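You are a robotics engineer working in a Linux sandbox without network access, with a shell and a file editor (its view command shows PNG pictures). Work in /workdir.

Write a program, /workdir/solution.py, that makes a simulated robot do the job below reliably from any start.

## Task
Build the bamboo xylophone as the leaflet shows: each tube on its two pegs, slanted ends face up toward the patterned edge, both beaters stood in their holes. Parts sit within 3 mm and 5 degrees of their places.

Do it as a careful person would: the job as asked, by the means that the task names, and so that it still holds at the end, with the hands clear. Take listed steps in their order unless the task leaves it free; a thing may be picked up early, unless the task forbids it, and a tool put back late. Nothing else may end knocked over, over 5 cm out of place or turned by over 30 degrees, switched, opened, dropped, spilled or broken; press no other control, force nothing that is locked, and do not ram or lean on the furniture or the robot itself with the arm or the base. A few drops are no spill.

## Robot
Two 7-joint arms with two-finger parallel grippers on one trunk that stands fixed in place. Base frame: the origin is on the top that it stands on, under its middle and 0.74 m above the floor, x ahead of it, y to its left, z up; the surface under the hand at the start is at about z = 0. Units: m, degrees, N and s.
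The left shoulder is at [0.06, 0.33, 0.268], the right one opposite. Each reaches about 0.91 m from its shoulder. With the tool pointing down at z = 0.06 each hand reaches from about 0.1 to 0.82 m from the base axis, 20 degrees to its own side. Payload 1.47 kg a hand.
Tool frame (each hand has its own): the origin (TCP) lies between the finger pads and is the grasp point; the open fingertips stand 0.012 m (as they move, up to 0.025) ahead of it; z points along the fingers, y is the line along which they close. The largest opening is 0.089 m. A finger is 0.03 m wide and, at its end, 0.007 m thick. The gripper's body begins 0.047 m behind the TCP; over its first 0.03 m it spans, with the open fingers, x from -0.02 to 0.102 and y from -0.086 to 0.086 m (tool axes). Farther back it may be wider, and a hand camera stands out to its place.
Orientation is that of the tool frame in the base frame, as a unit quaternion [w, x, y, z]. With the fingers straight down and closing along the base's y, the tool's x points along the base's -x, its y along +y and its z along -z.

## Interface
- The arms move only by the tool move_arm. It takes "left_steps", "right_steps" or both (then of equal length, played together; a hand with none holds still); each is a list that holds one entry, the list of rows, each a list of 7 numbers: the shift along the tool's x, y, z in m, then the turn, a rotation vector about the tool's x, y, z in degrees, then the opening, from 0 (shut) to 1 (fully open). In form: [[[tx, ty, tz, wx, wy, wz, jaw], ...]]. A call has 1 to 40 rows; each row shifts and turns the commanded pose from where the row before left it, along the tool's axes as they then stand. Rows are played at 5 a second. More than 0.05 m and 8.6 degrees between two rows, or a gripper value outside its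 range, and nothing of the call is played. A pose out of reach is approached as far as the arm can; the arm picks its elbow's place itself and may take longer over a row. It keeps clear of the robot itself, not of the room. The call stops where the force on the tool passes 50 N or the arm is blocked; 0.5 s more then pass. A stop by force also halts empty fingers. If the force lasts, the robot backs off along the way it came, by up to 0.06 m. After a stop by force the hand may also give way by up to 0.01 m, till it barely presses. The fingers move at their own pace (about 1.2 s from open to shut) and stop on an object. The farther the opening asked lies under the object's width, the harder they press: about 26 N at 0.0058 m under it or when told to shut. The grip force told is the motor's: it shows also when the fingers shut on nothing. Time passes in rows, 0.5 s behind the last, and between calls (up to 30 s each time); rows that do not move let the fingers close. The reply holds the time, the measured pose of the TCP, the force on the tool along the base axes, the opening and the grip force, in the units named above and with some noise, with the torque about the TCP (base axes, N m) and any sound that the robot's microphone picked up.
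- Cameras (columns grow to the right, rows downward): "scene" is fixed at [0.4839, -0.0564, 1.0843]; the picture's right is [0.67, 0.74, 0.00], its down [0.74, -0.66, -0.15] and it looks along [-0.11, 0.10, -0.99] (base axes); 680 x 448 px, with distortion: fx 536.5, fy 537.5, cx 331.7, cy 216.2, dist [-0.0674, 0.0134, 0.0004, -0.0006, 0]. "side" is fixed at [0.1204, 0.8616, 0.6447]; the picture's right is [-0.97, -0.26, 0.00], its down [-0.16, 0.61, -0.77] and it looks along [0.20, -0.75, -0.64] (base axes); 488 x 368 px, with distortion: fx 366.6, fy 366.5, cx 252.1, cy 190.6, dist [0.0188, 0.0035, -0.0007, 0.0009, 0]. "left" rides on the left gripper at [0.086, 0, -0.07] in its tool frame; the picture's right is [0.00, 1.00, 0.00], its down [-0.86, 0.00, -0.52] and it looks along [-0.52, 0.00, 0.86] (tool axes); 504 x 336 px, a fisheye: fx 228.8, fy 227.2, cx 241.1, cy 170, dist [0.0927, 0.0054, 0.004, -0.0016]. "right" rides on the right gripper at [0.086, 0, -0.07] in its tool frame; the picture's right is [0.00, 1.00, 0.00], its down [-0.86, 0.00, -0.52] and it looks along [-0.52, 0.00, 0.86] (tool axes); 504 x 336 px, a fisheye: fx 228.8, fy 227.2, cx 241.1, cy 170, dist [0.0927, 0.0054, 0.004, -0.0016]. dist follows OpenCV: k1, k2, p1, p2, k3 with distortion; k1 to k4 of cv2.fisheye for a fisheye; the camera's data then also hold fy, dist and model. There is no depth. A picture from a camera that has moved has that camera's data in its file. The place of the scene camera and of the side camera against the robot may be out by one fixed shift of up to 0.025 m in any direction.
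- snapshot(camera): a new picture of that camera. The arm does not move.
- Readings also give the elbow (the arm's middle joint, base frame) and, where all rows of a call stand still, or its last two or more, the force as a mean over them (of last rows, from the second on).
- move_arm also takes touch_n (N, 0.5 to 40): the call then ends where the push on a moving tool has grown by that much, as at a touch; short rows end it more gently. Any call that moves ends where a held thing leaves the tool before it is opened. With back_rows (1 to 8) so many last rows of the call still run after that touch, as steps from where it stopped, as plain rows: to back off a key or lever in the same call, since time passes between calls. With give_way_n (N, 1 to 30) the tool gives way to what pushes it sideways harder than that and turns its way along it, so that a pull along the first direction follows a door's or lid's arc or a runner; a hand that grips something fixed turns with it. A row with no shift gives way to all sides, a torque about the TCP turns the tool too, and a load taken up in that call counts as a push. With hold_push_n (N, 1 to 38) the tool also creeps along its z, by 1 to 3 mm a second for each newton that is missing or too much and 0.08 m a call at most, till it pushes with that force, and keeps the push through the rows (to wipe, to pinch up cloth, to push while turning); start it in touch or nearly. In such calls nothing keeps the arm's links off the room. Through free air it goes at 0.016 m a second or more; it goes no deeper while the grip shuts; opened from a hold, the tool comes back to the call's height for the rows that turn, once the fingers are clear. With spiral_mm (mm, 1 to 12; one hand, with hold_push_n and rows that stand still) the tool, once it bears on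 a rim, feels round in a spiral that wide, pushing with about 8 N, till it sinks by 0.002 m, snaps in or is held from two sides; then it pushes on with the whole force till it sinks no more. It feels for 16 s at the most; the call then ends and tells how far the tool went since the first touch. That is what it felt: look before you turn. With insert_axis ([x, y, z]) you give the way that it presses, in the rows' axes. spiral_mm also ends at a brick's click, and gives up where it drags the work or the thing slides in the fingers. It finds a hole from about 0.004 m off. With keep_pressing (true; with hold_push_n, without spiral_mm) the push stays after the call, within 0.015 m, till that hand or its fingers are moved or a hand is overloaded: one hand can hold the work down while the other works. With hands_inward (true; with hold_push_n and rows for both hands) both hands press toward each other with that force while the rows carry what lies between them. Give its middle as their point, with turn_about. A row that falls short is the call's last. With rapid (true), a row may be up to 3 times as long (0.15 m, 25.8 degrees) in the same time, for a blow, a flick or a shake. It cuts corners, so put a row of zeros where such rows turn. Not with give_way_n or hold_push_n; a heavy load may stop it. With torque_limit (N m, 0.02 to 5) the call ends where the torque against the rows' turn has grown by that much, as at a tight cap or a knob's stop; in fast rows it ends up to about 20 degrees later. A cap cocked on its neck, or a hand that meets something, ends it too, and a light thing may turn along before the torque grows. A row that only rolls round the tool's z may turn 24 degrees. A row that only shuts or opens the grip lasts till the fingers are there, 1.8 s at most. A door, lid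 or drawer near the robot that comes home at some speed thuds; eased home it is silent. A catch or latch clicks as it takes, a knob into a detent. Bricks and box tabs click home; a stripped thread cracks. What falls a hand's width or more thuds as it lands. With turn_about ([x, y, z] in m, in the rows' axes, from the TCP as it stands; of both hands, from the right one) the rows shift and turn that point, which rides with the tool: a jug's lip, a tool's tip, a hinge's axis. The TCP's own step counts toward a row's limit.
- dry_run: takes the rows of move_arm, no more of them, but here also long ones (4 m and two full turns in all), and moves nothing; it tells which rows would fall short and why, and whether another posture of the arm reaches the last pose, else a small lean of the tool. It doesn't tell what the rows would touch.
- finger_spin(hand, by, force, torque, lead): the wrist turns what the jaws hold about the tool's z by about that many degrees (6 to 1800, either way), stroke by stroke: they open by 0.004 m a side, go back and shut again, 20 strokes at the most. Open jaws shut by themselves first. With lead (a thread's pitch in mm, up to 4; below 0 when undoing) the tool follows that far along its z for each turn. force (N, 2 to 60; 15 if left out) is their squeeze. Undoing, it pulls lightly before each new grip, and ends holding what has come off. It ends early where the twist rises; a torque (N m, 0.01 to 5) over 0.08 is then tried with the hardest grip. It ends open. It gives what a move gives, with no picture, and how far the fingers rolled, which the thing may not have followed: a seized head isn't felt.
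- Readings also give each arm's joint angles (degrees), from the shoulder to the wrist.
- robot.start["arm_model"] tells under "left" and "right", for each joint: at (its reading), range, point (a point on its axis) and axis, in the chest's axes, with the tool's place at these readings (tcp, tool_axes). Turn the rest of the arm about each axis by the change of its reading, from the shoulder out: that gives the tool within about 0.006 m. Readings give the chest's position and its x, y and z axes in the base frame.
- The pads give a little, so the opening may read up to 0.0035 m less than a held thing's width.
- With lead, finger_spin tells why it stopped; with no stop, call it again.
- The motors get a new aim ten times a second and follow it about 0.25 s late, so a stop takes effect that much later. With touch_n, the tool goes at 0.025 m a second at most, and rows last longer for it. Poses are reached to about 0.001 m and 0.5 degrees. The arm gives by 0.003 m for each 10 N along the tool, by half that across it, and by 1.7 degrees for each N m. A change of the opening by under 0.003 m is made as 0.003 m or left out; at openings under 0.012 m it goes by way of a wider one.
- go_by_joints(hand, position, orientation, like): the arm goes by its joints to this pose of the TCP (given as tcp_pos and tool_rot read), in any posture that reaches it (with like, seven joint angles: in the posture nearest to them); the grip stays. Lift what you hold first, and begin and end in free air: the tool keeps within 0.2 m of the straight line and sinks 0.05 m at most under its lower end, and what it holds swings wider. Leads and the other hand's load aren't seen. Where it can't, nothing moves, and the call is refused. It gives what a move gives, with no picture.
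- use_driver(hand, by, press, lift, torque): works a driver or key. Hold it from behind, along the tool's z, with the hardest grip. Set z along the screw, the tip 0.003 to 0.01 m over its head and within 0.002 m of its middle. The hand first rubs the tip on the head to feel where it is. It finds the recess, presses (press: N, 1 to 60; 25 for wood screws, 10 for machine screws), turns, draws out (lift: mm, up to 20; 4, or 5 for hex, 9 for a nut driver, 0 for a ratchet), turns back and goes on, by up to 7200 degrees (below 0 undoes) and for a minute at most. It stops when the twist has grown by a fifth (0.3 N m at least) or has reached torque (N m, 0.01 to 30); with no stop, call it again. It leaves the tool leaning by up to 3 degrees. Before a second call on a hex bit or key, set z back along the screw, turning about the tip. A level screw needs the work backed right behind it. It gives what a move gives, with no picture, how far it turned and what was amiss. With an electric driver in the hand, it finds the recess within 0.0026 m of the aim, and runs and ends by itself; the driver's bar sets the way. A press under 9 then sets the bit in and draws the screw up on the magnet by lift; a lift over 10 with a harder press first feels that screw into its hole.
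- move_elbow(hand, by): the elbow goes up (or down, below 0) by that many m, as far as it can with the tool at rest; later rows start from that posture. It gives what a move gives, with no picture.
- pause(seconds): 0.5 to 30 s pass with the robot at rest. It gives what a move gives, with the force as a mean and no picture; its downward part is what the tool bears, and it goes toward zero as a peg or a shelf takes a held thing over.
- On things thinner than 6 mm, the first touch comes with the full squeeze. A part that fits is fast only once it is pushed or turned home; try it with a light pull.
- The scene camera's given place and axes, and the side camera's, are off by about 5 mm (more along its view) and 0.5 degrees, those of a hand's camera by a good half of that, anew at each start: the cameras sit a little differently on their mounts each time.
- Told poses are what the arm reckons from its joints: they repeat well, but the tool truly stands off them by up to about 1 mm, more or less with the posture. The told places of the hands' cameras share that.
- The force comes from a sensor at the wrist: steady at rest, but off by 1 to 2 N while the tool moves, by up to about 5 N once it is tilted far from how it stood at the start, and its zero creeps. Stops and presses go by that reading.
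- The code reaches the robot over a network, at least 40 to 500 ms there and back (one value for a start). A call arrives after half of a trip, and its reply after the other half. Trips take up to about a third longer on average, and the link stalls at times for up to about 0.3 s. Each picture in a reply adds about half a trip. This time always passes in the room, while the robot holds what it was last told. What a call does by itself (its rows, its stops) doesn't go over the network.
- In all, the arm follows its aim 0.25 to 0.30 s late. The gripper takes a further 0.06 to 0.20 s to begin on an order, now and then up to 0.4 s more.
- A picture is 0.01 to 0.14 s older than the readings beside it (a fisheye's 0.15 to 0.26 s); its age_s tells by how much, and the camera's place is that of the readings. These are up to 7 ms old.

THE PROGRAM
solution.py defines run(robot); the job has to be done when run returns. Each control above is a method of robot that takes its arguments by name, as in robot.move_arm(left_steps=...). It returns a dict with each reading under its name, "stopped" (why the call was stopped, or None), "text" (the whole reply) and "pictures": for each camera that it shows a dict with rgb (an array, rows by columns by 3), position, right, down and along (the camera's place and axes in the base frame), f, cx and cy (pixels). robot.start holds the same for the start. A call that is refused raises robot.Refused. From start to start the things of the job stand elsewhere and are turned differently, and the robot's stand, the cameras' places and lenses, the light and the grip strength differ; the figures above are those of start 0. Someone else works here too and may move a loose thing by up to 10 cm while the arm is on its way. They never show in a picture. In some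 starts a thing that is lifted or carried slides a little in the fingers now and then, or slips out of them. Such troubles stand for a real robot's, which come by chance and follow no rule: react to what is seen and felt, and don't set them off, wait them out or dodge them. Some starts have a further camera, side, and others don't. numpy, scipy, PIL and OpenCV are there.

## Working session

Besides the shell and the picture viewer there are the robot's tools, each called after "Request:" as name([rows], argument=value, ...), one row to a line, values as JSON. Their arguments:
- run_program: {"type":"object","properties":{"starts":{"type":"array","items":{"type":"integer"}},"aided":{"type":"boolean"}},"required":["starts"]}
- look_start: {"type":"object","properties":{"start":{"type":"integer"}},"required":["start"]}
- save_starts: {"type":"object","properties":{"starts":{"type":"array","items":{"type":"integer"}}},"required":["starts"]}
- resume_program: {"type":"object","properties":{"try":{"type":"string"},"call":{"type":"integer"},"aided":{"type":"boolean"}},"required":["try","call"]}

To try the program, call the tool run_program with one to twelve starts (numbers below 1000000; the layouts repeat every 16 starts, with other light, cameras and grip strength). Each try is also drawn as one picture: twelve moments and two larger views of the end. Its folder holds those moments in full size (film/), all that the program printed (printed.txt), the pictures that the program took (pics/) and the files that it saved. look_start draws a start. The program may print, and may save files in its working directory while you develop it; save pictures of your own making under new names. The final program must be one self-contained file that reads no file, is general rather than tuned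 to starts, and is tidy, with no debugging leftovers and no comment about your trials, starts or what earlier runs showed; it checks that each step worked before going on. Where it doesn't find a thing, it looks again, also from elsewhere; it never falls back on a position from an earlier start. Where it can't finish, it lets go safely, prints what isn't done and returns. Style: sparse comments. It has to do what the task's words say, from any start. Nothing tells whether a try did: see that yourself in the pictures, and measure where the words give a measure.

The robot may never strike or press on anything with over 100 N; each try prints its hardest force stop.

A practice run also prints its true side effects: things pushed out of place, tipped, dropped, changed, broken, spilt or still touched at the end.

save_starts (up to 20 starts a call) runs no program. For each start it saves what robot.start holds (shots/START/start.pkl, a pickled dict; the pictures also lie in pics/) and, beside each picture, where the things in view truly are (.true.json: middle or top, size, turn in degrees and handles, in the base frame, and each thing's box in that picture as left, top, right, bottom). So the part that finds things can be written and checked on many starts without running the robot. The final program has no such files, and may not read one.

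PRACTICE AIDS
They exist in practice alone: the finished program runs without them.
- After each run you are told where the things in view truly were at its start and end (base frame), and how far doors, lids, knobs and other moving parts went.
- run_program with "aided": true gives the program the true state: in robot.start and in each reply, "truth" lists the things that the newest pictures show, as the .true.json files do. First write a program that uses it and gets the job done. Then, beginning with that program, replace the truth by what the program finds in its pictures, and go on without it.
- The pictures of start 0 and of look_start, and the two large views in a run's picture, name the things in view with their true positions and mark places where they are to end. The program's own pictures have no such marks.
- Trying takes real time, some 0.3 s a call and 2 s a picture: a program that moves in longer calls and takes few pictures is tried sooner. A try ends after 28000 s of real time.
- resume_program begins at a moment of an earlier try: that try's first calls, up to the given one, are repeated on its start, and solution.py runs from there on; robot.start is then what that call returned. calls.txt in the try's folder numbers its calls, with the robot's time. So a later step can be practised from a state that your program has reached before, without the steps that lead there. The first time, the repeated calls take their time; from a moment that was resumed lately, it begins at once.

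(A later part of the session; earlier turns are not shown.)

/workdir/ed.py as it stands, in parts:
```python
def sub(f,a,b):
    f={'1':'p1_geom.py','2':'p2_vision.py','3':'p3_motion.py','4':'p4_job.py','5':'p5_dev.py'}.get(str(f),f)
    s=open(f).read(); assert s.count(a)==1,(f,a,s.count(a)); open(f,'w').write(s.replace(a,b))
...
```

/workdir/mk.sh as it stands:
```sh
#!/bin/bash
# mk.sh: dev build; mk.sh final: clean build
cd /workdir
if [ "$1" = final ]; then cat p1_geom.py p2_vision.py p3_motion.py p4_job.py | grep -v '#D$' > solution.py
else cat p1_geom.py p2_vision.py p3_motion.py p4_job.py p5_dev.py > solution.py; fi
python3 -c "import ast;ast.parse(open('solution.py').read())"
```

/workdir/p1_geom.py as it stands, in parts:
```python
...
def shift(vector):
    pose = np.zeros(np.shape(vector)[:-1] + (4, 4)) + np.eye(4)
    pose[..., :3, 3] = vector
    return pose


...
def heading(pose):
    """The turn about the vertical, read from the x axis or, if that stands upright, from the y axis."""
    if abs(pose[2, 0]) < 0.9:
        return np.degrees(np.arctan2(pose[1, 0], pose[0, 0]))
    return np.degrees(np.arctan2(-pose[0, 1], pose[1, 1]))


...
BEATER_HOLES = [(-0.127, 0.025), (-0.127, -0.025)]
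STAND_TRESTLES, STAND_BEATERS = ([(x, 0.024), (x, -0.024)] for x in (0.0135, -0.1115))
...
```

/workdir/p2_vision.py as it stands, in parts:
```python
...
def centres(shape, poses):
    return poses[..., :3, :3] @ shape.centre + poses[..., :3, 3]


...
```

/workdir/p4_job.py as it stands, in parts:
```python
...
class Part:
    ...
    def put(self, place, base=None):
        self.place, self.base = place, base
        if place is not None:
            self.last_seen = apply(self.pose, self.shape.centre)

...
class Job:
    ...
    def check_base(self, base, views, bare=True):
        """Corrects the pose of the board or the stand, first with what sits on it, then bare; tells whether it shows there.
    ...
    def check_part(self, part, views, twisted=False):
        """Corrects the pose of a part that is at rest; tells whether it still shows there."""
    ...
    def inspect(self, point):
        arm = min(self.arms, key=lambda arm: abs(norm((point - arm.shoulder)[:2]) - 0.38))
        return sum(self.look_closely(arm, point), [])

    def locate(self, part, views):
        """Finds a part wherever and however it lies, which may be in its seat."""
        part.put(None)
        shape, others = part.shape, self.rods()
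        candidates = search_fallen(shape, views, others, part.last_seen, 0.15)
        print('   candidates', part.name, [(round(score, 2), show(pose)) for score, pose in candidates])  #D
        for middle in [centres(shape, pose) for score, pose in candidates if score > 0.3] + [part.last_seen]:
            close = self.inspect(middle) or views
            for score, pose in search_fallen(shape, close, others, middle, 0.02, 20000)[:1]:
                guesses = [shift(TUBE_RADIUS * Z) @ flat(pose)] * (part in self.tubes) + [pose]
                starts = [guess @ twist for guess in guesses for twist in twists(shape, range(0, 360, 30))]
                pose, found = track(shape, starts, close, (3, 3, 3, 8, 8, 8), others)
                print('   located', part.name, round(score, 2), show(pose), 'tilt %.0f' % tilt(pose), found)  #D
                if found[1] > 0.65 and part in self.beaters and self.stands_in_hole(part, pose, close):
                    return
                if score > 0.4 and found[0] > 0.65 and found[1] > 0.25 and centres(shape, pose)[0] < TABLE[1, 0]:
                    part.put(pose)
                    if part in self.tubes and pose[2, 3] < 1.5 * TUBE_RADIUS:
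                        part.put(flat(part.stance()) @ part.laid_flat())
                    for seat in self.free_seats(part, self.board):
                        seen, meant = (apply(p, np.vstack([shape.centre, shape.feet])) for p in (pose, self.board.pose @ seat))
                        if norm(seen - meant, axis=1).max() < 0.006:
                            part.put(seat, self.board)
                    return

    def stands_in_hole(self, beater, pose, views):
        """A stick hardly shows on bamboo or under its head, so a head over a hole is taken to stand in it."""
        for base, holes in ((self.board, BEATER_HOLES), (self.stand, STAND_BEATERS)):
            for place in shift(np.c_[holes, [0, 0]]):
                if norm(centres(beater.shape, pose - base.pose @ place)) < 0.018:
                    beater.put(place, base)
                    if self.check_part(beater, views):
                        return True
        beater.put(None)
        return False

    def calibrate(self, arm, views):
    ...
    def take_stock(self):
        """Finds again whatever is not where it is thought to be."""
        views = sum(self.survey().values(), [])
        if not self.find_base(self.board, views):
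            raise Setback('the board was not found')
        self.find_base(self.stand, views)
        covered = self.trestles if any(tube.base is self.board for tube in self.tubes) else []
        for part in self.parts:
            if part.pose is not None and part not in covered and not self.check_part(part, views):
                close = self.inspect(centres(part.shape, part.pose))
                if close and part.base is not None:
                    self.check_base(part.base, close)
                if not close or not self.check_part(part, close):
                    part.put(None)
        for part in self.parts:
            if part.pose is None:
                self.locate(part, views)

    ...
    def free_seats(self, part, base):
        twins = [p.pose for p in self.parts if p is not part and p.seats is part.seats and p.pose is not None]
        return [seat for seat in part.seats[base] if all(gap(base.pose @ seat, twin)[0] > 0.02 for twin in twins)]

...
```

```bash
cd /workdir && cat pv.py && cat p2_vision.py
```

```text
# pv.py run scale cols pic[:names[:from]] ...
from dv import *
import sys
L=runlog(sys.argv[1]); s=float(sys.argv[2]); ims=[]
for a in sys.argv[4:]:
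    a=a.split(':'); k=int(a[0]); v=lv(L,k); P=L[min(int(a[2]) if len(a)>2 else k+1,len(L)-1)]['parts']
    names=[n for n in P if len(a)>1 and any(x and x in n for x in a[1].split(','))]
    im=draw(v,[(SH[n],P[n]) for n in names if P[n] is not None],s=s,crop=False); cv2.putText(im,str(k),(5,20),0,0.7,(0,255,255),2); ims.append(im)
sheet(ims,'o',cols=int(sys.argv[3]))
# ---------------------------------------------------------------- seeing

def segment_gap(a, b, c, d):
    """Least distances between the segments a-b and c-d."""
    u, v, w = b - a, d - c, a - c
    uu, vv, uv, uw, vw = dot(u, u), dot(v, v), dot(u, v), dot(u, w), dot(v, w)
    s = np.clip((uv * vw - vv * uw) / np.maximum(uu * vv - uv ** 2, 1e-14), 0, 1)
    t = np.clip((uv * s + vw) / vv, 0, 1)
    s = np.clip((uv * t - uw) / uu, 0, 1)
    return norm(w + s[..., None] * u - t[..., None] * v, axis=-1)


def fingertip(opening):
    """How far the fingertips stand ahead of the TCP."""
    return np.interp(opening, [0, 0.018, 0.03, 0.05, 0.07, 0.089], [0.0244, 0.0253, 0.0248, 0.0227, 0.0185, 0.012])


def finger_boxes(opening):
    """Fingers and their links in the tool frame, as rows of low and high corner."""
    inner, tip = opening / 2, fingertip(opening)
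    boxes = np.array([[[-0.015, inner, tip - 0.009], [0.015, inner + 0.007, tip]],
                      [[-0.015, inner, tip - 0.041], [0.015, inner + 0.0135, tip - 0.009]],
                      [[-0.013, inner, tip - 0.055], [0.013, inner + 0.022, tip - 0.041]],
                      [[-0.013, 0.006, tip - 0.063], [0.013, inner + 0.036, tip - 0.055]],
                      [[-0.013, 0.006, -0.08], [0.013, min(inner + 0.052, 0.088), tip - 0.063]]])
    return np.vstack([boxes, np.sort(boxes * (1, -1, 1), axis=1)])


def tones(rgb):
    level = np.log((np.maximum(rgb, 0) + 0.08) / 1.08)
    return np.stack([level.mean(-1), level[..., 0] - level[..., 1], level[..., 1] - level[..., 2]], -1)


def misfit(tone, colour):
    return (((tone - PALETTE[colour, :3]) / PALETTE[colour, 3:]) ** 2).sum(-1)


class View:
    """One picture of a hand camera, white balanced on the table."""

    def __init__(self, picture, tool, opening, mount):
        self.lens = {key: np.array(picture[key], float) for key in ('f', 'fy', 'cx', 'cy', 'dist')}
        self.tool, self.opening = tool, opening
        self.remount(mount)
        self.rgb = cv2.GaussianBlur(np.asarray(picture['rgb'], np.float32), (0, 0), 0.6)
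        self.rgb /= self.white()
        self.odds = None

    def remount(self, mount):
        self.camera = self.tool @ mount
        self.eye = self.camera[:3, 3]

    def white(self):
        points = grid(np.arange(0.05, 0.5, 0.01), np.arange(-0.6, 0.6, 0.01), [0])
        seen = self.read(self.rgb, points[self.open_to(points)])
        if len(seen) < 50:
            seen = self.rgb[:200:4, ::4].reshape(-1, 3)
        tone = tones(seen / np.percentile(seen, 75))
        seen = seen[(norm(tone[:, 1:], axis=1) < 0.22) & (tone[:, 0] > -0.7)]
        for width in (0.2, 0.1):
            if len(seen) < 20:
                return np.median(self.rgb, (0, 1))
            white = np.median(seen, 0)
            seen = seen[norm(tones(seen / white) * (0.4, 1, 1), axis=1) < width]
        return white

    def project(self, points):
        x, y, z = np.moveaxis((points - self.eye) @ self.camera[:3, :3], -1, 0)
        r = np.hypot(x, y)
        angle = np.arctan2(r, z)
        scale = angle * np.polyval(np.r_[self.lens['dist'][::-1], 1], np.minimum(angle, 1.4) ** 2) / np.maximum(r, 1e-9)
        return self.lens['f'] * scale * x + self.lens['cx'], self.lens['fy'] * scale * y + self.lens['cy']

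    def read(self, image, points):
        u, v = self.project(points)
        u, v = np.clip(u, 0, image.shape[1] - 1.001), np.clip(v, 0, image.shape[0] - 1.001)
        i, j = v.astype(int), u.astype(int)
        a, b = (v - i)[..., None], (u - j)[..., None]
        return (image[i, j] * (1 - b) + image[i, j + 1] * b) * (1 - a) + (image[i + 1, j] * (1 - b) + image[i + 1, j + 1] * b) * a

    def open_to(self, points):
        """Which points lie in the picture and are not behind the fingers."""
        u, v = self.project(points)
        if not hasattr(self, 'mask'):
            self.mask = np.zeros(self.rgb.shape[:2], np.uint8)
            self.mask[4:-16, 4:-4] = 1
            rows, columns = np.indices(self.mask.shape)
            self.mask[np.hypot(columns - self.lens['cx'], rows - self.lens['cy']) > 1.15 * self.lens['f']] = 0
            for box in finger_boxes(self.opening):
                corners = grid(*box.T)
                edges = np.vstack([corners + t * (corners[k] - corners) for k in range(8) for t in (0, 0.25, 0.5)])
                hull = cv2.convexHull(np.int32(np.c_[self.project(apply(self.tool, edges))].round()))
                cv2.fillConvexPoly(self.mask, hull, 0)
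                cv2.polylines(self.mask, [hull], True, 0, 5)
        height, width = self.mask.shape
        return self.mask[np.clip(v, 0, height - 1).astype(int), np.clip(u, 0, width - 1).astype(int)] > 0

    def colours(self):
        """For each pixel, how likely each colour is."""
        if self.odds is None:
            tone = tones(self.rgb)
            odds = np.stack([np.exp(-0.5 * misfit(tone, k)) for k in range(NAMES.index('hole'))], -1)
            self.odds = np.float32(odds / (odds.sum(-1, keepdims=True) + 0.004))
        return self.odds

    def ignoring(self, rods):
        """A copy in which these rods have no colour."""
        view, kept = copy(self), np.ones(self.rgb.shape[:2], np.uint8)
        for rod in rods:
            for point in between(rod[:3], rod[3:6], 0.004):
                radius = (rod[6] + 0.002) * self.lens['f'] / norm(point - self.eye) + 1.5
                cv2.circle(kept, [int(round(value)) for value in self.project(point)], int(radius), 0, -1)
        view.odds = self.colours() * kept[..., None]
        return view

    def outline(self, shape, pose, others):
        """Points on the edges that a part shows, with the direction across each, its colour and its group."""
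        eye = apply(inv(pose), self.eye)
        point, along, out, face, other = np.split(shape.marks[:, :15], 5, axis=1)
        sight = unit(eye - point)
        shown = (dot(face, sight) > np.where(other.any(1), 0, 0.3)) != (dot(other, sight) > 0)
        rows = [np.c_[point, along, out, shape.marks[:, 15:]][shown]]
        for rod in shape.rods:
            axis, radius = unit(rod[3:6] - rod[:3]), rod[6]
            middle = between(rod[:3], rod[3:6], 0.004)
            across = eye - rod[:3] - dot(eye - rod[:3], axis) * axis
            if norm(across) > 0.2 * norm(eye - middle.mean(0)):
                lean = radius / norm(across)
                for side in (1, -1):
                    out = side * np.cross(axis, unit(across)) * np.sqrt(max(1 - lean ** 2, 0)) + lean * unit(across)
                    rows.append(np.c_[middle + radius * out, np.tile(np.r_[axis, out, rod[7], -1], (len(middle), 1))])
        rows = np.vstack(rows)
        point, along, out = apply(pose, rows[:, :3]), rows[:, 3:6] @ pose[:3, :3].T, rows[:, 6:9] @ pose[:3, :3].T
        sight = unit(self.eye - point)
        across = np.cross(along, sight)
        shown = self.open_to(point) & (norm(across, axis=1) > 0.3 * norm(along, axis=1))
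        for rods, skip, margin in ((placed_rods(shape, pose), 0.012, -0.0015), (others, 0, 0.001)):
            near = (point + skip * sight)[shown, None]
            shown[shown] = (segment_gap(near, self.eye, rods[:, :3], rods[:, 3:6]) > rods[:, 6] + margin).all(1)
        across = unit(across) * np.sign(dot(across, out))[:, None]
        return point[shown], across[shown], rows[shown, 9].astype(int), rows[shown, 10].astype(int)

    def edges(self, point, across, colour, reach):
        """How many pixels outward the edge of that colour lies from each point (NaN if there is none)."""
        pixel = norm(point - self.eye, axis=1) / self.lens['f']
        steps = np.arange(-reach - 2, reach + 2.1, 0.5)
        rgb = self.read(self.rgb, point[:, None] + steps[:, None] * (pixel[:, None] * across)[:, None])
        mix = rgb @ np.array([[0.1, 1, 0], [0.2, -1, 1], [0.05, 0, -1]])
        slope = norm(mix[:, 6:-2] - mix[:, 2:-6], axis=-1)
        wrong = np.sqrt(misfit(tones(rgb), colour[:, None]))
        inside, outside = np.minimum(wrong[:, :-8], wrong[:, 1:-7]), np.maximum(wrong[:, 8:], wrong[:, 7:-1])
        worth = np.sqrt(slope) * np.clip(outside - inside, 0, 1.5) / (1 + (inside / 2.5) ** 4) / (1 + (steps[4:-4] / reach) ** 2)
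        peak = (slope[:, 1:-1] >= slope[:, :-2]) & (slope[:, 1:-1] > slope[:, 2:]) & (slope[:, 1:-1] > 0.025)
        rows, best = np.arange(len(point)), np.argmax(worth[:, 1:-1] * peak, 1) + 1
        a, b, c = slope[rows, best - 1], slope[rows, best], slope[rows, best + 1]
        offset = steps[best + 4] + 0.25 * (a - c) / np.minimum(a - 2 * b + c, -1e-9)
        return np.where(peak[rows, best - 1] & (worth[rows, best] > 0.04), offset, np.nan), pixel


NO_RODS = np.zeros((0, 8))


def placed_rods(shape, pose):
    return np.c_[apply(pose, shape.rods[:, :3]), apply(pose, shape.rods[:, 3:6]), shape.rods[:, 6:]]


def solve(slopes, offsets, spreads, start, noise):
    """Robust least squares for a step; each unknown already lies `start` from where it is expected."""
    step = np.zeros(len(spreads))
    for width in (4, 2, 1, 0.6, 0.6):
        weight = 1 / (1 + ((offsets - slopes @ step) / width) ** 2) ** 2 / noise ** 2
        step = np.linalg.solve(slopes.T @ (slopes * weight[:, None]) + np.diag(1 / spreads ** 2),
                               slopes.T @ (weight * offsets) - start / spreads ** 2)
    return step, offsets - slopes @ step


def measure(view, shape, pose, others, reach, pivot):
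    """Edge offsets, how they change as the part moves about a pivot and with each colour's bias, and their groups."""
    point, across, colour, group = view.outline(shape, pose, others)
    offset, pixel = view.edges(point, across, colour, reach)
    local, across = apply(inv(pivot), point), across @ pivot[:3, :3]
    slopes = np.c_[across, np.radians(np.cross(local, across))] / pixel[:, None]
    return offset, slopes, np.eye(len(NAMES))[colour], group


def nudged(pose, pivot, step):
    return pose @ pivot @ shift(step[:3]) @ turn(step[3:6]) @ inv(pivot)


def fit(shape, pose, views, spreads, others=NO_RODS, members=(), pivot=None, reaches=(9, 5, 3, 2, 2)):
    """The pose at which a part's edges meet those in the pictures, and the shares of them that were found.

    The shares are those of the three groups of edges and, last, of all but the rods' sides, which match wherever a rod slides.
    The spreads (mm and degrees) say how far off the given pose may be, in the axes of the pivot, a frame on the part.
    Members are shapes with their poses on the part.
    """
    pivot = shift(shape.centre) if pivot is None else pivot
    spreads = np.r_[np.array(spreads[:3]) / 1000, spreads[3:], [0.2] * len(NAMES)]
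    moved, pieces = np.zeros(len(spreads)), [(shape, np.eye(4)), *members]
    for reach in reaches:
        rods = [placed_rods(piece, pose @ place) for piece, place in pieces]
        data = [measure(view, piece, pose @ place, np.vstack([others] + rods[:k] + rods[k + 1:]), reach, pose @ pivot)
                for view in views for k, (piece, place) in enumerate(pieces)]
        offset, slopes, biases, group = map(np.concatenate, zip(*data))
        found = ~np.isnan(offset)
        step, rest = solve(np.c_[slopes, biases][found], offset[found], spreads, moved, max(0.5, 0.05 * found.sum() ** 0.5))
        moved[:6] += step[:6]
        pose = nudged(pose, pivot, step)
    found[found] = abs(rest) < 0.9
    return pose, np.array([found[some].sum() / (some.sum() + 3) for some in (group <= 0, group == 1, group == 2, group >= 0)])


def track(shape, starts, views, spreads, others=NO_RODS, pivot=None):
    """Fits a part from each start until it stays put. The first start wins unless another fits clearly better."""
    fits = []
    for pose in starts:
        for _ in range(5):
            last, (pose, found) = pose, fit(shape, pose, views, spreads, others, pivot=pivot)
            if abs(apply(pose - last, shape.balls[:, :3])).max() < 0.001:
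                break
        fits.append((found[0] * (1 + found[2]) + found[1] + 0.15 * (not fits), pose, found))
    return max((item for item in fits if item[2][3] >= fits[0][2][3]), key=lambda item: item[0])[1:]


def centres(shape, poses):
    return poses[..., :3, :3] @ shape.centre + poses[..., :3, 3]


def twists(shape, rolls):
    """Turns of a part about its long axis, as it lies and end for end."""
    flips = np.eye(4), turn(Y * 180)
    return [shift(shape.centre) @ flip @ turn(shape.spine * roll) @ shift(-shape.centre) for flip in flips for roll in rolls]


def odds_at(points, colours, views):
    """How likely it is that each row of points has these colours; near views count most."""
    total, count = np.zeros(points.shape[:2]), np.full(points.shape[:2], 1e-3)
    for view in views:
        near = view.open_to(points[:, ::5]).any(1)
        u, v = view.project(points[near])
        odds = view.colours()
        i, j = np.clip(v + 0.5, 0, odds.shape[0] - 1).astype(int), np.clip(u + 0.5, 0, odds.shape[1] - 1).astype(int)
        sure = view.mask[i, j] / dot(points[near] - view.eye, points[near] - view.eye) ** 2
        total[near] += sure * odds[i, j, colours]
        count[near] += sure
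    return total / count


def likeness(shape, poses, views):
    """How well the colours in the pictures agree with the part at each of these poses."""
    scores = [[]]
    for batch in np.array_split(poses, len(poses) // 4000 + 1):
        points = shape.spots[:, :3] @ batch[:, :3, :3].transpose(0, 2, 1) + batch[:, None, :3, 3]
        scores.append(odds_at(points, shape.spots[:, 3].astype(int), views) @ shape.spots[:, 4])
    return np.concatenate(scores)


def coloured_points(colour, views, heights, step):
    points = grid(*[np.arange(low, high, step) for low, high in TABLE.T], heights)
    return points[odds_at(points[:, None], NAMES.index(colour), views)[:, 0] > 0.25]


def best_places(shape, views, poses, spreads):
    """The three likeliest places near these poses, best first, with their scores."""
    scores, found = likeness(shape, poses, views), []
    while len(found) < 6 and scores.max(initial=0) > 0.1:
        pose = poses[np.argmax(scores)]
        scores[norm(centres(shape, poses) - centres(shape, pose), axis=1) < 0.025] = 0
        for size in (1, 1, 0.5, 0.5, 0.25, 0.25):
            steps, middle = RANDOM.normal(size=(250, 6)) * spreads * size, centres(shape, pose)
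            trials = np.r_[[pose], shift(middle + steps[:, :3]) @ turn(steps[:, 3:]) @ shift(-middle) @ pose]
            if spreads[2]:
                trials = np.r_[trials, pose @ twists(shape, range(0, 360, 10))]
            score = likeness(shape, trials, views)
            pose = trials[np.argmax(score)]
        found.append((score.max(), pose))
    return sorted(found, key=lambda item: -item[0])[:3]


def search_level(shape, views, height, step):
    """Searches for a part that lies level with its centre at a known height."""
    seeds = coloured_points(shape.colour, views, [height], step)
    poses = shift(seeds)[:, None] @ turn(grid([0], [0], range(0, 360, 10))) @ shift(-shape.centre)
    return best_places(shape, views, poses.reshape(-1, 4, 4), np.array([step, step, 0, 0, 0, 6]))


def search_fallen(shape, views, others, near, radius, count=60000):
    """Searches for a part in any attitude, most closely around a point. The others are the rods of the known parts."""
    views = [view.ignoring(others[others[:, 7] == NAMES.index(shape.colour)]) for view in views]
    seeds = coloured_points(shape.colour, views, np.arange(0.007, 0.15, 0.006), 0.006)
    if not len(seeds):
        return []
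    weight = 1 / (1 + (norm((seeds - near)[:, :2], axis=1) / radius) ** 4)
    seeds = RANDOM.choice(seeds, count, p=weight / weight.sum())
    yaw, roll = RANDOM.uniform(-180, 180, (2, count, 1))
    pitch = RANDOM.normal(size=(count, 1)) * RANDOM.choice([3, 15, 60], (count, 1))
    level = inv(frame(shape.centre, shape.spine, np.cross(shape.spine, Y)))
    poses = shift(seeds) @ turn(Z * yaw) @ turn(Y * pitch) @ turn(X * roll) @ level
    return best_places(shape, views, poses, np.array([0.004] * 3 + [4] * 3))


def calibrate(shape, pose, mount, groups):
    """How a hand camera truly sits on its mount, from views of one flat thing that lies on the table.

    The views of a group differ only in the wrist's roll, so they share the arm's own small error.
    """
    spreads = np.r_[0.01, 0.01, 0.0002, 0.03, 0.03, 5, [0.003] * 3, [0.4] * 3, [0.2] * len(NAMES),
                    np.tile([0.0006] * 3 + [0.1] * 3, len(groups))]
    moved, pivot = np.zeros(len(spreads)), shift(shape.centre)
    for reach in (9, 6, 4, 2, 2, 2):
        offsets, rows = [], []
        for k, group in enumerate(groups):
            seen = nudged(pose, pivot, moved[-6 * len(groups):][6 * k:])
            for view in group:
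                view.remount(mount)
                offset, slopes, biases, _ = measure(view, shape, seen, NO_RODS, reach, seen @ pivot)
                relative = inv(view.camera) @ seen @ pivot
                push, twist = slopes[:, :3] @ relative[:3, :3].T, slopes[:, 3:] @ relative[:3, :3].T
                offsets.append(offset)
                rows.append(np.c_[slopes, -push, -twist - np.radians(np.cross(relative[:3, 3], push)), biases,
                                  np.kron(np.eye(len(groups))[k], slopes)])
        offset, rows = np.concatenate(offsets), np.vstack(rows)
        found = ~np.isnan(offset)
        step, rest = solve(rows[found], offset[found], spreads, moved, 0.2)
        step[12:12 + len(NAMES)] = 0
        moved += step
        pose, mount = nudged(pose, pivot, step), mount @ shift(step[6:9]) @ turn(step[9:12])
    print('   groups', (moved[-6 * len(groups):].reshape(-1, 6) * ([1000] * 3 + [1] * 3))[-2:].ravel(), np.median(abs(rest)))  #D
    return mount, pose, (abs(rest) < 0.6).sum() / max(len(offset), 1)


def contrast(shape, poses, views):
    """How sharply the brightness changes across a leaflet's edges at each of these poses. Its plate shows only from behind."""
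    rotations, plate = poses[:, :3, :3].transpose(0, 2, 1), shape.marks[:, 16] > 0
    points, along = shape.marks[:, :3] @ rotations + poses[:, None, :3, 3], shape.marks[:, 3:6] @ rotations
    total, count = np.zeros((2, *points.shape[:2]))
    for view in views:
        level = np.log(view.rgb.mean(-1, keepdims=True) + 0.1)
        facing = dot(shape.marks[:1, 9:12] @ rotations, unit(view.eye - points[:, :1]))
        seen = view.open_to(points) & np.where(plate, facing < 0.05, abs(facing) > 0.08)
        point, sight = points[seen], points[seen] - view.eye
        step = 2 * np.maximum(norm(sight, axis=1, keepdims=True), 0.5) / view.lens['f']
        across = step * unit(np.cross(along[seen], sight))
        change = [abs(view.read(level, point + d) - view.read(level, point - d))[:, 0]
                  for d in (across, np.cross(across, unit(sight)))]
        total[seen] += np.clip((change[0] - 2 * change[1]) / 0.1, 0, 1)
        count[seen] += 1
    total, count = (values.reshape(len(poses), 7, 10).sum(2) for values in (total, count))
    weight = np.where(plate[::10], 0.6 * count / (count + 5), 1)
    return np.exp(dot(weight, np.log(total / (count + 2) + 0.03)) / weight.sum(1))


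def straight_lines(view, height, cell=0.002):
    """The ends of the long straight lines in a picture, supposing that they lie at this height."""
    corner = np.array([0, view.eye[1] - 0.45, height])
    points = corner + cell * grid(range(375), range(450), [0])
    flat = np.clip(150 * view.read(view.rgb, points).mean(-1), 0, 255).reshape(375, 450)
    lines = cv2.createLineSegmentDetector().detect(np.uint8(flat.T))[0]
    lines = [] if lines is None else corner + cell * lines.reshape(-1, 2, 2) @ np.eye(2, 3)
    return [(a, b) for a, b in lines if 0.1 < norm(b - a) < 0.44 and view.open_to((a + b) / 2)]


def find_leaflets(shape, views, taken):
    """Each long straight line is tried as a leaflet's top edge and as its foot. None can stand on points that are taken."""
    poses, found, leaflets = [], [], []
    for view, edge, side in product(views, (LEAFLET_TOP, LEAFLET_FOOT), (1, -1)):
        for a, b in straight_lines(view, edge[2]):
            slides = np.arange(norm(b - a) / 2 - 0.22, 0.22 - norm(b - a) / 2, 0.008)[:, None]
            trials = frame((a + b) / 2, side * (b - a), Z) @ shift(slides * X - edge)
            poses += [pose for pose in trials if 0.15 < pose[0, 3] < 0.8]
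    poses, steps = np.reshape(poses, (-1, 4, 4)), grid(*[(0, 1, -1)] * 3)
    scores = np.concatenate([contrast(shape, batch, views) for batch in np.array_split(poses, len(poses) // 3000 + 1)])
    while len(found) < 30 and scores.max(initial=0) > 0.15:
        pose = poses[np.argmax(scores)]
        scores[norm((poses - pose)[:, :2].reshape(-1, 8), axis=1) < 0.06] = 0
        for size in (2, 1, 1, 0.5):
            trials = pose @ shift(size * steps * (0.003, 0.002, 0)) @ turn(size * steps * (0, 0, 0.6))
            score = contrast(shape, trials, views)
            pose = trials[np.argmax(score)]
        covers = (abs(apply(inv(pose), taken)[:, :2]) < (0.19, 0.075)).all(1).any()
        found.append((0 if covers else score.max(), pose))
    for score, pose in sorted(found, key=lambda item: -item[0]):
        if all(gap(pose, other)[0] > 0.4 for other in leaflets): print('   leaflet', round(score, 2), show(pose))  #D
        if score > 0.42 and all(gap(pose, other)[0] > 0.4 for other in leaflets):
            leaflets.append(pose)
    return leaflets
```

```bash
cd /workdir && python3 pv.py 050_start108 1.3 3 123:beater:123 124:beater:124 125:beater:126 122:beater:122 126:beater:126 131:beater:131
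```

```text
(no output)
```

View /workdir/v/o.png

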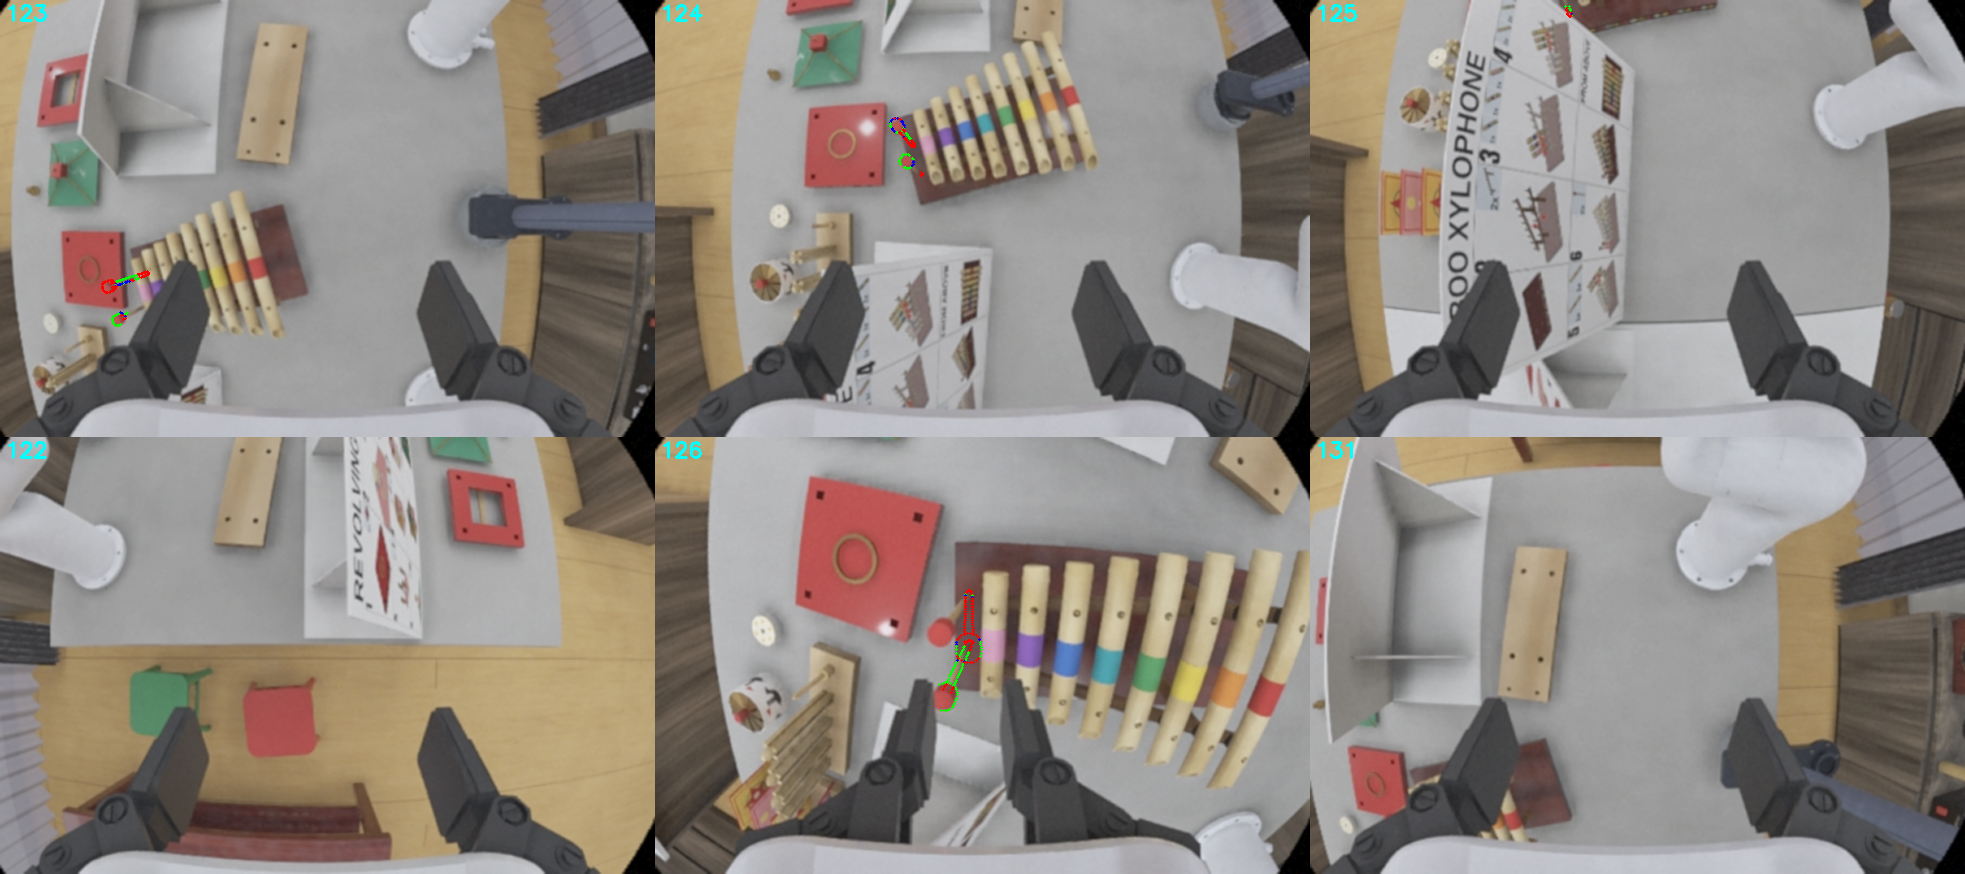

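```bash
cd /workdir && mkdir -p bak/c14 && cp p?_*.py bak/c14/ && cat ed.py && cat rs.py && cat p5_dev.py && cat > ed1.py <<'EOF'
from ed import *
sub(4, """            close = self.inspect(middle) or views
            for score, pose""", """            close = self.inspect(middle)
            if close and self.stands_in_hole(part, middle, close):
                return
            close = close or views
            for score, pose""")
sub(4, "if found[1] > 0.65 and part in self.beaters and self.stands_in_hole(part, pose, close):",
       "if found[1] > 0.65 and self.stands_in_hole(part, centres(shape, pose), close):")
sub(4, '''    def stands_in_hole(self, beater, pose, views):
        """A stick hardly shows on bamboo or under its head, so a head over a hole is taken to stand in it."""
        for base, holes in ((self.board, BEATER_HOLES), (self.stand, STAND_BEATERS)):
            for place in shift(np.c_[holes, [0, 0]]):
                if norm(centres(beater.shape, pose - base.pose @ place)) < 0.018:
                    beater.put(place, base)
                    if self.check_part(beater, views):
                        return True
        beater.put(None)
        return False
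''', '''    def stands_in_hole(self, part, near, views):
        """A beater's stick hardly shows on bamboo or under its head, so a head over a hole is taken to stand in it."""
        for base in (self.board, self.stand) if part in self.beaters else ():
            for place in self.free_seats(part, base):
                if heading(place) == 0 and norm(near - centres(part.shape, base.pose @ place)) < 0.025:
                    part.put(place, base)
                    if self.check_part(part, views):
                        return True
        part.put(None)
        return False
''')
sub(4, """            if part.pose is not None and part not in covered and not self.check_part(part, views):
                close = self.inspect(centres(part.shape, part.pose))
                if close and part.base is not None:
                    self.check_base(part.base, close)
                if not close or not self.check_part(part, close):
                    part.put(None)
""", """            # From afar, a beater's head can be mistaken for a red thing behind it.
            doubtful = part in self.beaters and part.base is self.board
            if part.pose is not None and part not in covered and (doubtful or not self.check_part(part, views)):
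                close = self.inspect(centres(part.shape, part.pose)) or views
                if part.base is not None:
                    self.check_base(part.base, close)
                if not self.check_part(part, close):
                    part.put(None)
""")
EOF
python3 ed1.py && ./mk.sh && grep -n "def heading" -A3 p1_geom.py && grep -n "^def turn" -A8 p1_geom.py
```

```text
def sub(f,a,b):
    f={'1':'p1_geom.py','2':'p2_vision.py','3':'p3_motion.py','4':'p4_job.py','5':'p5_dev.py'}.get(str(f),f)
    s=open(f).read(); assert s.count(a)==1,(f,a,s.count(a)); open(f,'w').write(s.replace(a,b))
def block(f,start,end,new):
    f={'1':'p1_geom.py','2':'p2_vision.py','3':'p3_motion.py','4':'p4_job.py','5':'p5_dev.py'}.get(str(f),f)
    s=open(f).read(); assert s.count(start)==1,(start,s.count(start)); a=s.index(start); b=s.index(end,a+1) if end else len(s)
    open(f,'w').write(s[:a]+new+s[b:])
# rs.py RUN CALL [test.py]: dev solution.py that resumes with the job's state at that call
import sys,pickle,base64,os,numpy as np
run,call=sys.argv[1],int(sys.argv[2]); d=f'runs/{run}'
if os.path.exists(d+'/states.pkl'):
    S=pickle.load(open(d+'/states.pkl','rb')); st=dict(S[call],fixed=S['fixed'],call=call)
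else:
    st=pickle.load(open(d+'/made.pkl','rb')); st['call']=call
src=''.join(open(f).read() for f in ('p1_geom.py','p2_vision.py','p3_motion.py','p4_job.py'))
src+="\n\nimport pickle, base64\nRESUME = pickle.loads(base64.b64decode('%s'))\n"%base64.b64encode(pickle.dumps(st)).decode()
if len(sys.argv)>3: src+=open(sys.argv[3]).read()
open('solution.py','w').write(src+open('p5_dev.py').read())


import pickle, traceback, time, base64
np.set_printoptions(precision=2, suppress=True, linewidth=170)
LOG, MOVES, JOB, STATES, TRUTH = [], [], [], {}, []
RESUME = globals().get('RESUME')
def show(pose):
    return np.r_[pose[:3, 3] * 1000, Rotation.from_matrix(pose[:3, :3]).as_euler('ZYX', degrees=True)]
def everything(j):
    return [j.board, j.stand] + j.parts
def pose_of(t):
    return None if t.base is not None and t.base.place is None else t.pose
def record(arm, picture):
    p = dict(picture); p.update(name=arm.name, pose={arm.name: (arm.pose[:3, 3], arm.pose[:3, :3])}, width={arm.name: arm.opening}, mount=arm.mount)
    j = JOB[0]
    p['parts'] = {t.name: pose_of(t) for t in everything(j)}; p['holding'] = j.hold and j.hold.pose; p['aim'] = arm.aim; p['truth'] = list(TRUTH)
    p['bases'] = {t.name: t.base and t.base.name for t in everything(j)}
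    print('   [pic %d c%d t=%.0f]' % (len(LOG), arm.robot.count, arm.reply['t']), end='')
    LOG.append(p)
def state(j):
    h = j.hold
    return dict(parts={t.name: (t.place, t.base and t.base.name) for t in everything(j)}, seen={t.name: t.last_seen for t in everything(j)},
                hold=h and dict(part=h.part.name, arm=h.arm.name, grasp=dict(vars(h.grasp)), origin=(h.origin[0], h.origin[1] and h.origin[1].name), pivot=h.pivot, pose=h.pose),
                arms=[(a.mount, a.aim, a.jaw, a.parked) for a in j.arms], surveys=j.surveys)
class Counting:
    def __init__(self, robot):
        self.robot, self.count, self.start, self.Refused = robot, RESUME['call'] if RESUME else 0, robot.start, robot.Refused
    def __getattr__(self, name):
        def call(**kw):
            if JOB and hasattr(JOB[0], 'hold'): STATES[self.count] = state(JOB[0])
            self.count += 1
            reply = getattr(self.robot, name)(**kw)
            if name == 'snapshot' and reply.get('truth'):
                j = JOB[0]; truth = reply['truth']; truth = truth['things'] if isinstance(truth, dict) else truth
                TRUTH[:] = truth
            return reply
        return call
_run, _init = run, Job.__init__
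def _new(self, robot):
    JOB.append(self)
    if RESUME:
        robot.start = dict(robot.pause(seconds=0.5)); robot.start['pictures'] = {n: dict(position=[0, 0, 0], right=[1, 0, 0], along=[0, 0, 1]) for n in ('left', 'right')}
    _init(self, robot)
    if RESUME:
        names = {t.name: t for t in everything(self)}
        for n, (place, base) in sorted(RESUME['parts'].items(), key=lambda i: i[1][1] is not None): names[n].put(place, names.get(base))
        for n, p in RESUME.get('seen', {}).items(): names[n].last_seen = p
        for a, (a.mount, aim, a.jaw, a.parked) in zip(self.arms, RESUME['arms']): a.aim = aim if gap(aim, a.pose)[0] < 0.002 else a.pose
        self.fixed, self.calibrated, self.surveys = RESUME['fixed'], True, RESUME.get('surveys', 1)
        h = RESUME.get('hold')
        if h:
            self.hold = H = Hold.__new__(Hold); H.grasp = Grasp.__new__(Grasp); vars(H.grasp).update(h['grasp'])
            H.part, H.arm, H.pivot, H.pose = names[h['part']], self.arms[h['arm'] == 'left'], h['pivot'], h['pose']
            H.origin = h['origin'][0], names.get(h['origin'][1]); H.arrival = H.arm.aim
        self.names = names
        if 'TEST' in globals(): TEST(self)
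Job.__init__ = _new
def run(robot):
    import io, contextlib
    out = io.StringIO(); t0 = time.process_time(); robot = Counting(robot)
    with contextlib.redirect_stdout(out):
        try:
            _run(robot)
        except SystemExit:
            pass
        except Exception:
            traceback.print_exc(file=out)
    STATES[robot.count] = state(JOB[0]); STATES['fixed'] = JOB[0].fixed
    open('dev.txt', 'w').write(out.getvalue())
    pickle.dump(LOG, open('log.pkl', 'wb')); pickle.dump(MOVES, open('moves.pkl', 'wb')); pickle.dump(STATES, open('states.pkl', 'wb'))
    lines = [l[:150] for l in out.getvalue().splitlines() if not l.startswith((' ', '=='))]
    print('\n'.join(lines[-8:])); print('cpu', round(time.process_time() - t0), 'pics', len(LOG))
54:def heading(pose):
55-    """The turn about the vertical, read from the x axis or, if that stands upright, from the y axis."""
56-    if abs(pose[2, 0]) < 0.9:
57-        return np.degrees(np.arctan2(pose[1, 0], pose[0, 0]))
32:def turn(vector):
33-    pose = np.zeros(np.shape(vector)[:-1] + (4, 4)) + np.eye(4)
34-    pose[..., :3, :3] = Rotation.from_rotvec(vector, degrees=True).as_matrix()
35-    return pose
36-
37-
38-def frame(origin, x, z):
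39-    z = unit(z)
40-    y = unit(np.cross(z, x))
```

```bash
cd /workdir && sed -n 540,552p runs/050_start108/calls.txt | cut -c1-120; sed -n 570,577p runs/050_start108/calls.txt | cut -c1-120; python3 rs.py 050_start108 574
```

```text
540 843.1 s move_arm
541 845.1 s move_arm
542 846.4 s pause
543 846.6 s snapshot
544 847.2 s dry_run
545 849.5 s move_arm
546 852.9 s go_by_joints
547 854.9 s move_arm
548 859.0 s go_by_joints
549 860.2 s pause
550 860.4 s snapshot
551 862.8 s go_by_joints
552 864.1 s pause
570 895.7 s dry_run
571 897.9 s move_arm
572 899.1 s pause
573 899.3 s snapshot
574 899.9 s dry_run
575 902.0 s move_arm
576 906.0 s go_by_joints
577 910.1 s go_by_joints
```

Request:
resume_program(try="050_start108", call=574)

```text
start 108: the program ran to its end; ended at 1087 s after 123 calls; force stops 0; side effects: none; picture: runs/051_start108/film.png
truly, at the start (base frame, m): xylophone board middle [0.454, 0.092, 0.009], turned -164.0 degrees; trestle middle [0.334, -0.221, 0.07], turned -97.0 degrees; beater middle [0.35, -0.097, 0.063], turned -97.0 degrees; trestle middle [0.382, -0.227, 0.07], turned -97.0 degrees; beater middle [0.397, -0.103, 0.063], turned -97.0 degrees; pink banded bamboo tube middle [0.244, 0.331, 0.009], turned 110.0 degrees; purple banded bamboo tube middle [0.146, 0.016, 0.009], turned -52.0 degrees; blue banded bamboo tube middle [0.2, 0.183, 0.009], turned -29.0 degrees; teal banded bamboo tube middle [0.302, 0.566, 0.009], turned -128.0 degrees; green banded bamboo tube middle [0.137, -0.14, 0.009], turned -58.0 degrees; yellow banded bamboo tube middle [0.352, 0.252, 0.009], turned -95.0 degrees; orange banded bamboo tube middle [0.272, 0.472, 0.009], turned -90.0 degrees; red banded bamboo tube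 middle [0.289, 0.414, 0.009], turned 76.0 degrees; lantern leaflet middle [0.551, -0.28, 0.133], turned 90.0 degrees; trestle stand middle [0.359, -0.21, 0.009], turned -97.0 degrees; grooved post middle [0.715, 0.275, 0.073], turned 90.0 degrees
truly, at the end (base frame, m): xylophone board middle [0.454, 0.092, 0.009], turned -164.0 degrees; trestle middle [0.442, 0.13, 0.07], turned -171.0 degrees; beater middle [0.583, 0.105, 0.063], turned -74.0 degrees; trestle middle [0.464, 0.054, 0.07], turned -157.0 degrees; beater middle [0.569, 0.152, 0.063], turned -29.0 degrees; pink banded bamboo tube middle [0.549, 0.12, 0.066], turned -164.0 degrees; purple banded bamboo tube middle [0.521, 0.111, 0.074], turned -164.0 degrees; blue banded bamboo tube middle [0.494, 0.104, 0.082], turned -164.0 degrees; teal banded bamboo tube middle [0.468, 0.096, 0.09], turned -164.0 degrees; green banded bamboo tube middle [0.441, 0.088, 0.098], turned -164.0 degrees; yellow banded bamboo tube middle [0.414, 0.081, 0.106], turned -164.0 degrees; orange banded bamboo tube middle [0.387, 0.072, 0.114], turned -164.0 degrees; red banded bamboo tube middle [0.359, 0.066, 0.122], turned -164.0 degrees
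The xylophone is built.
cpu 16 pics 28
```

```bash
cd /workdir && grep -v "tube" runs/051_start108/dev.txt | cut -c1-250; ./mk.sh
```

```text
   [pic 0 c581 t=913]   [pic 1 c584 t=917]   [pic 2 c587 t=921]   [pic 3 c590 t=925]   [pic 4 c595 t=938]   [pic 5 c598 t=941]   [pic 6 c601 t=946]   [pic 7 c604 t=949]   base board 11 [-0.8   0.13  0.27  0.13 -0.02 -0.01] [0.84 0.67 0.66 0.74]
   base board 0 [ 0.82 -0.02 -0.29 -0.18 -0.04  0.01] [0.73 0.29 0.   0.63]
   base stand 0 [-0.28  0.12  0.11  0.04  0.01 -0.  ] [0.98 0.   0.   0.98]
   [pic 8 c608 t=956]   [pic 9 c611 t=959]   [pic 10 c617 t=968]   [pic 11 c620 t=971]   base board 11 [-0.2   0.38  0.65  0.12 -0.02 -0.  ] [0.9  0.64 0.67 0.73]
   base board 0 [ 0.38 -0.05 -0.3  -0.02  0.05  0.02] [0.56 0.21 0.   0.46]
   check beater 1 [-0.    0.    0.   -0.    0.06 -0.27] [0.8  0.91 0.   0.91] [ 0.32  0.36 -0.  ]
   candidates beater 2 [(np.float64(0.6), array([  98.03,  663.74,  190.13,  131.02,  -62.55, -164.24])), (np.float64(0.49), array([ 474.86, -505.28,  112.58,  -31.91,   71.73,  -69.75])), (np.float64(0.45), array([ 707.17, -260.65,  194.34,  -45.36,
   [pic 12 c626 t=982]   [pic 13 c629 t=985]   [pic 14 c635 t=993]   [pic 15 c638 t=996]   located beater 2 0.76 [621.76 -82.09 210.76 -32.71 -16.83 178.13] tilt 163 [0.26 0.74 0.   0.74]
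   [pic 16 c645 t=1010]   [pic 17 c648 t=1013]   [pic 18 c654 t=1021]   [pic 19 c657 t=1024]   located beater 2 0.43 [ 424.19 -571.47  249.35   73.25   -5.6   178.44] tilt 174 [0.01 0.08 0.   0.08]
   [pic 20 c663 t=1036]   [pic 21 c666 t=1039]   [pic 22 c672 t=1047]   [pic 23 c675 t=1050]   located beater 2 0.59 [ 483.79 -490.78  -24.94   17.02  -21.75   -0.37] tilt 22 [0.13 0.44 0.11 0.29]
   [pic 24 c682 t=1065]   [pic 25 c685 t=1068]   [pic 26 c691 t=1076]   [pic 27 c694 t=1081]   check beater 2 [-0.   -0.    0.   -0.01 -0.56  1.56] [0.73 0.81 0.   0.81] [ 0.19  2.9  -0.04]
The xylophone is built.
```

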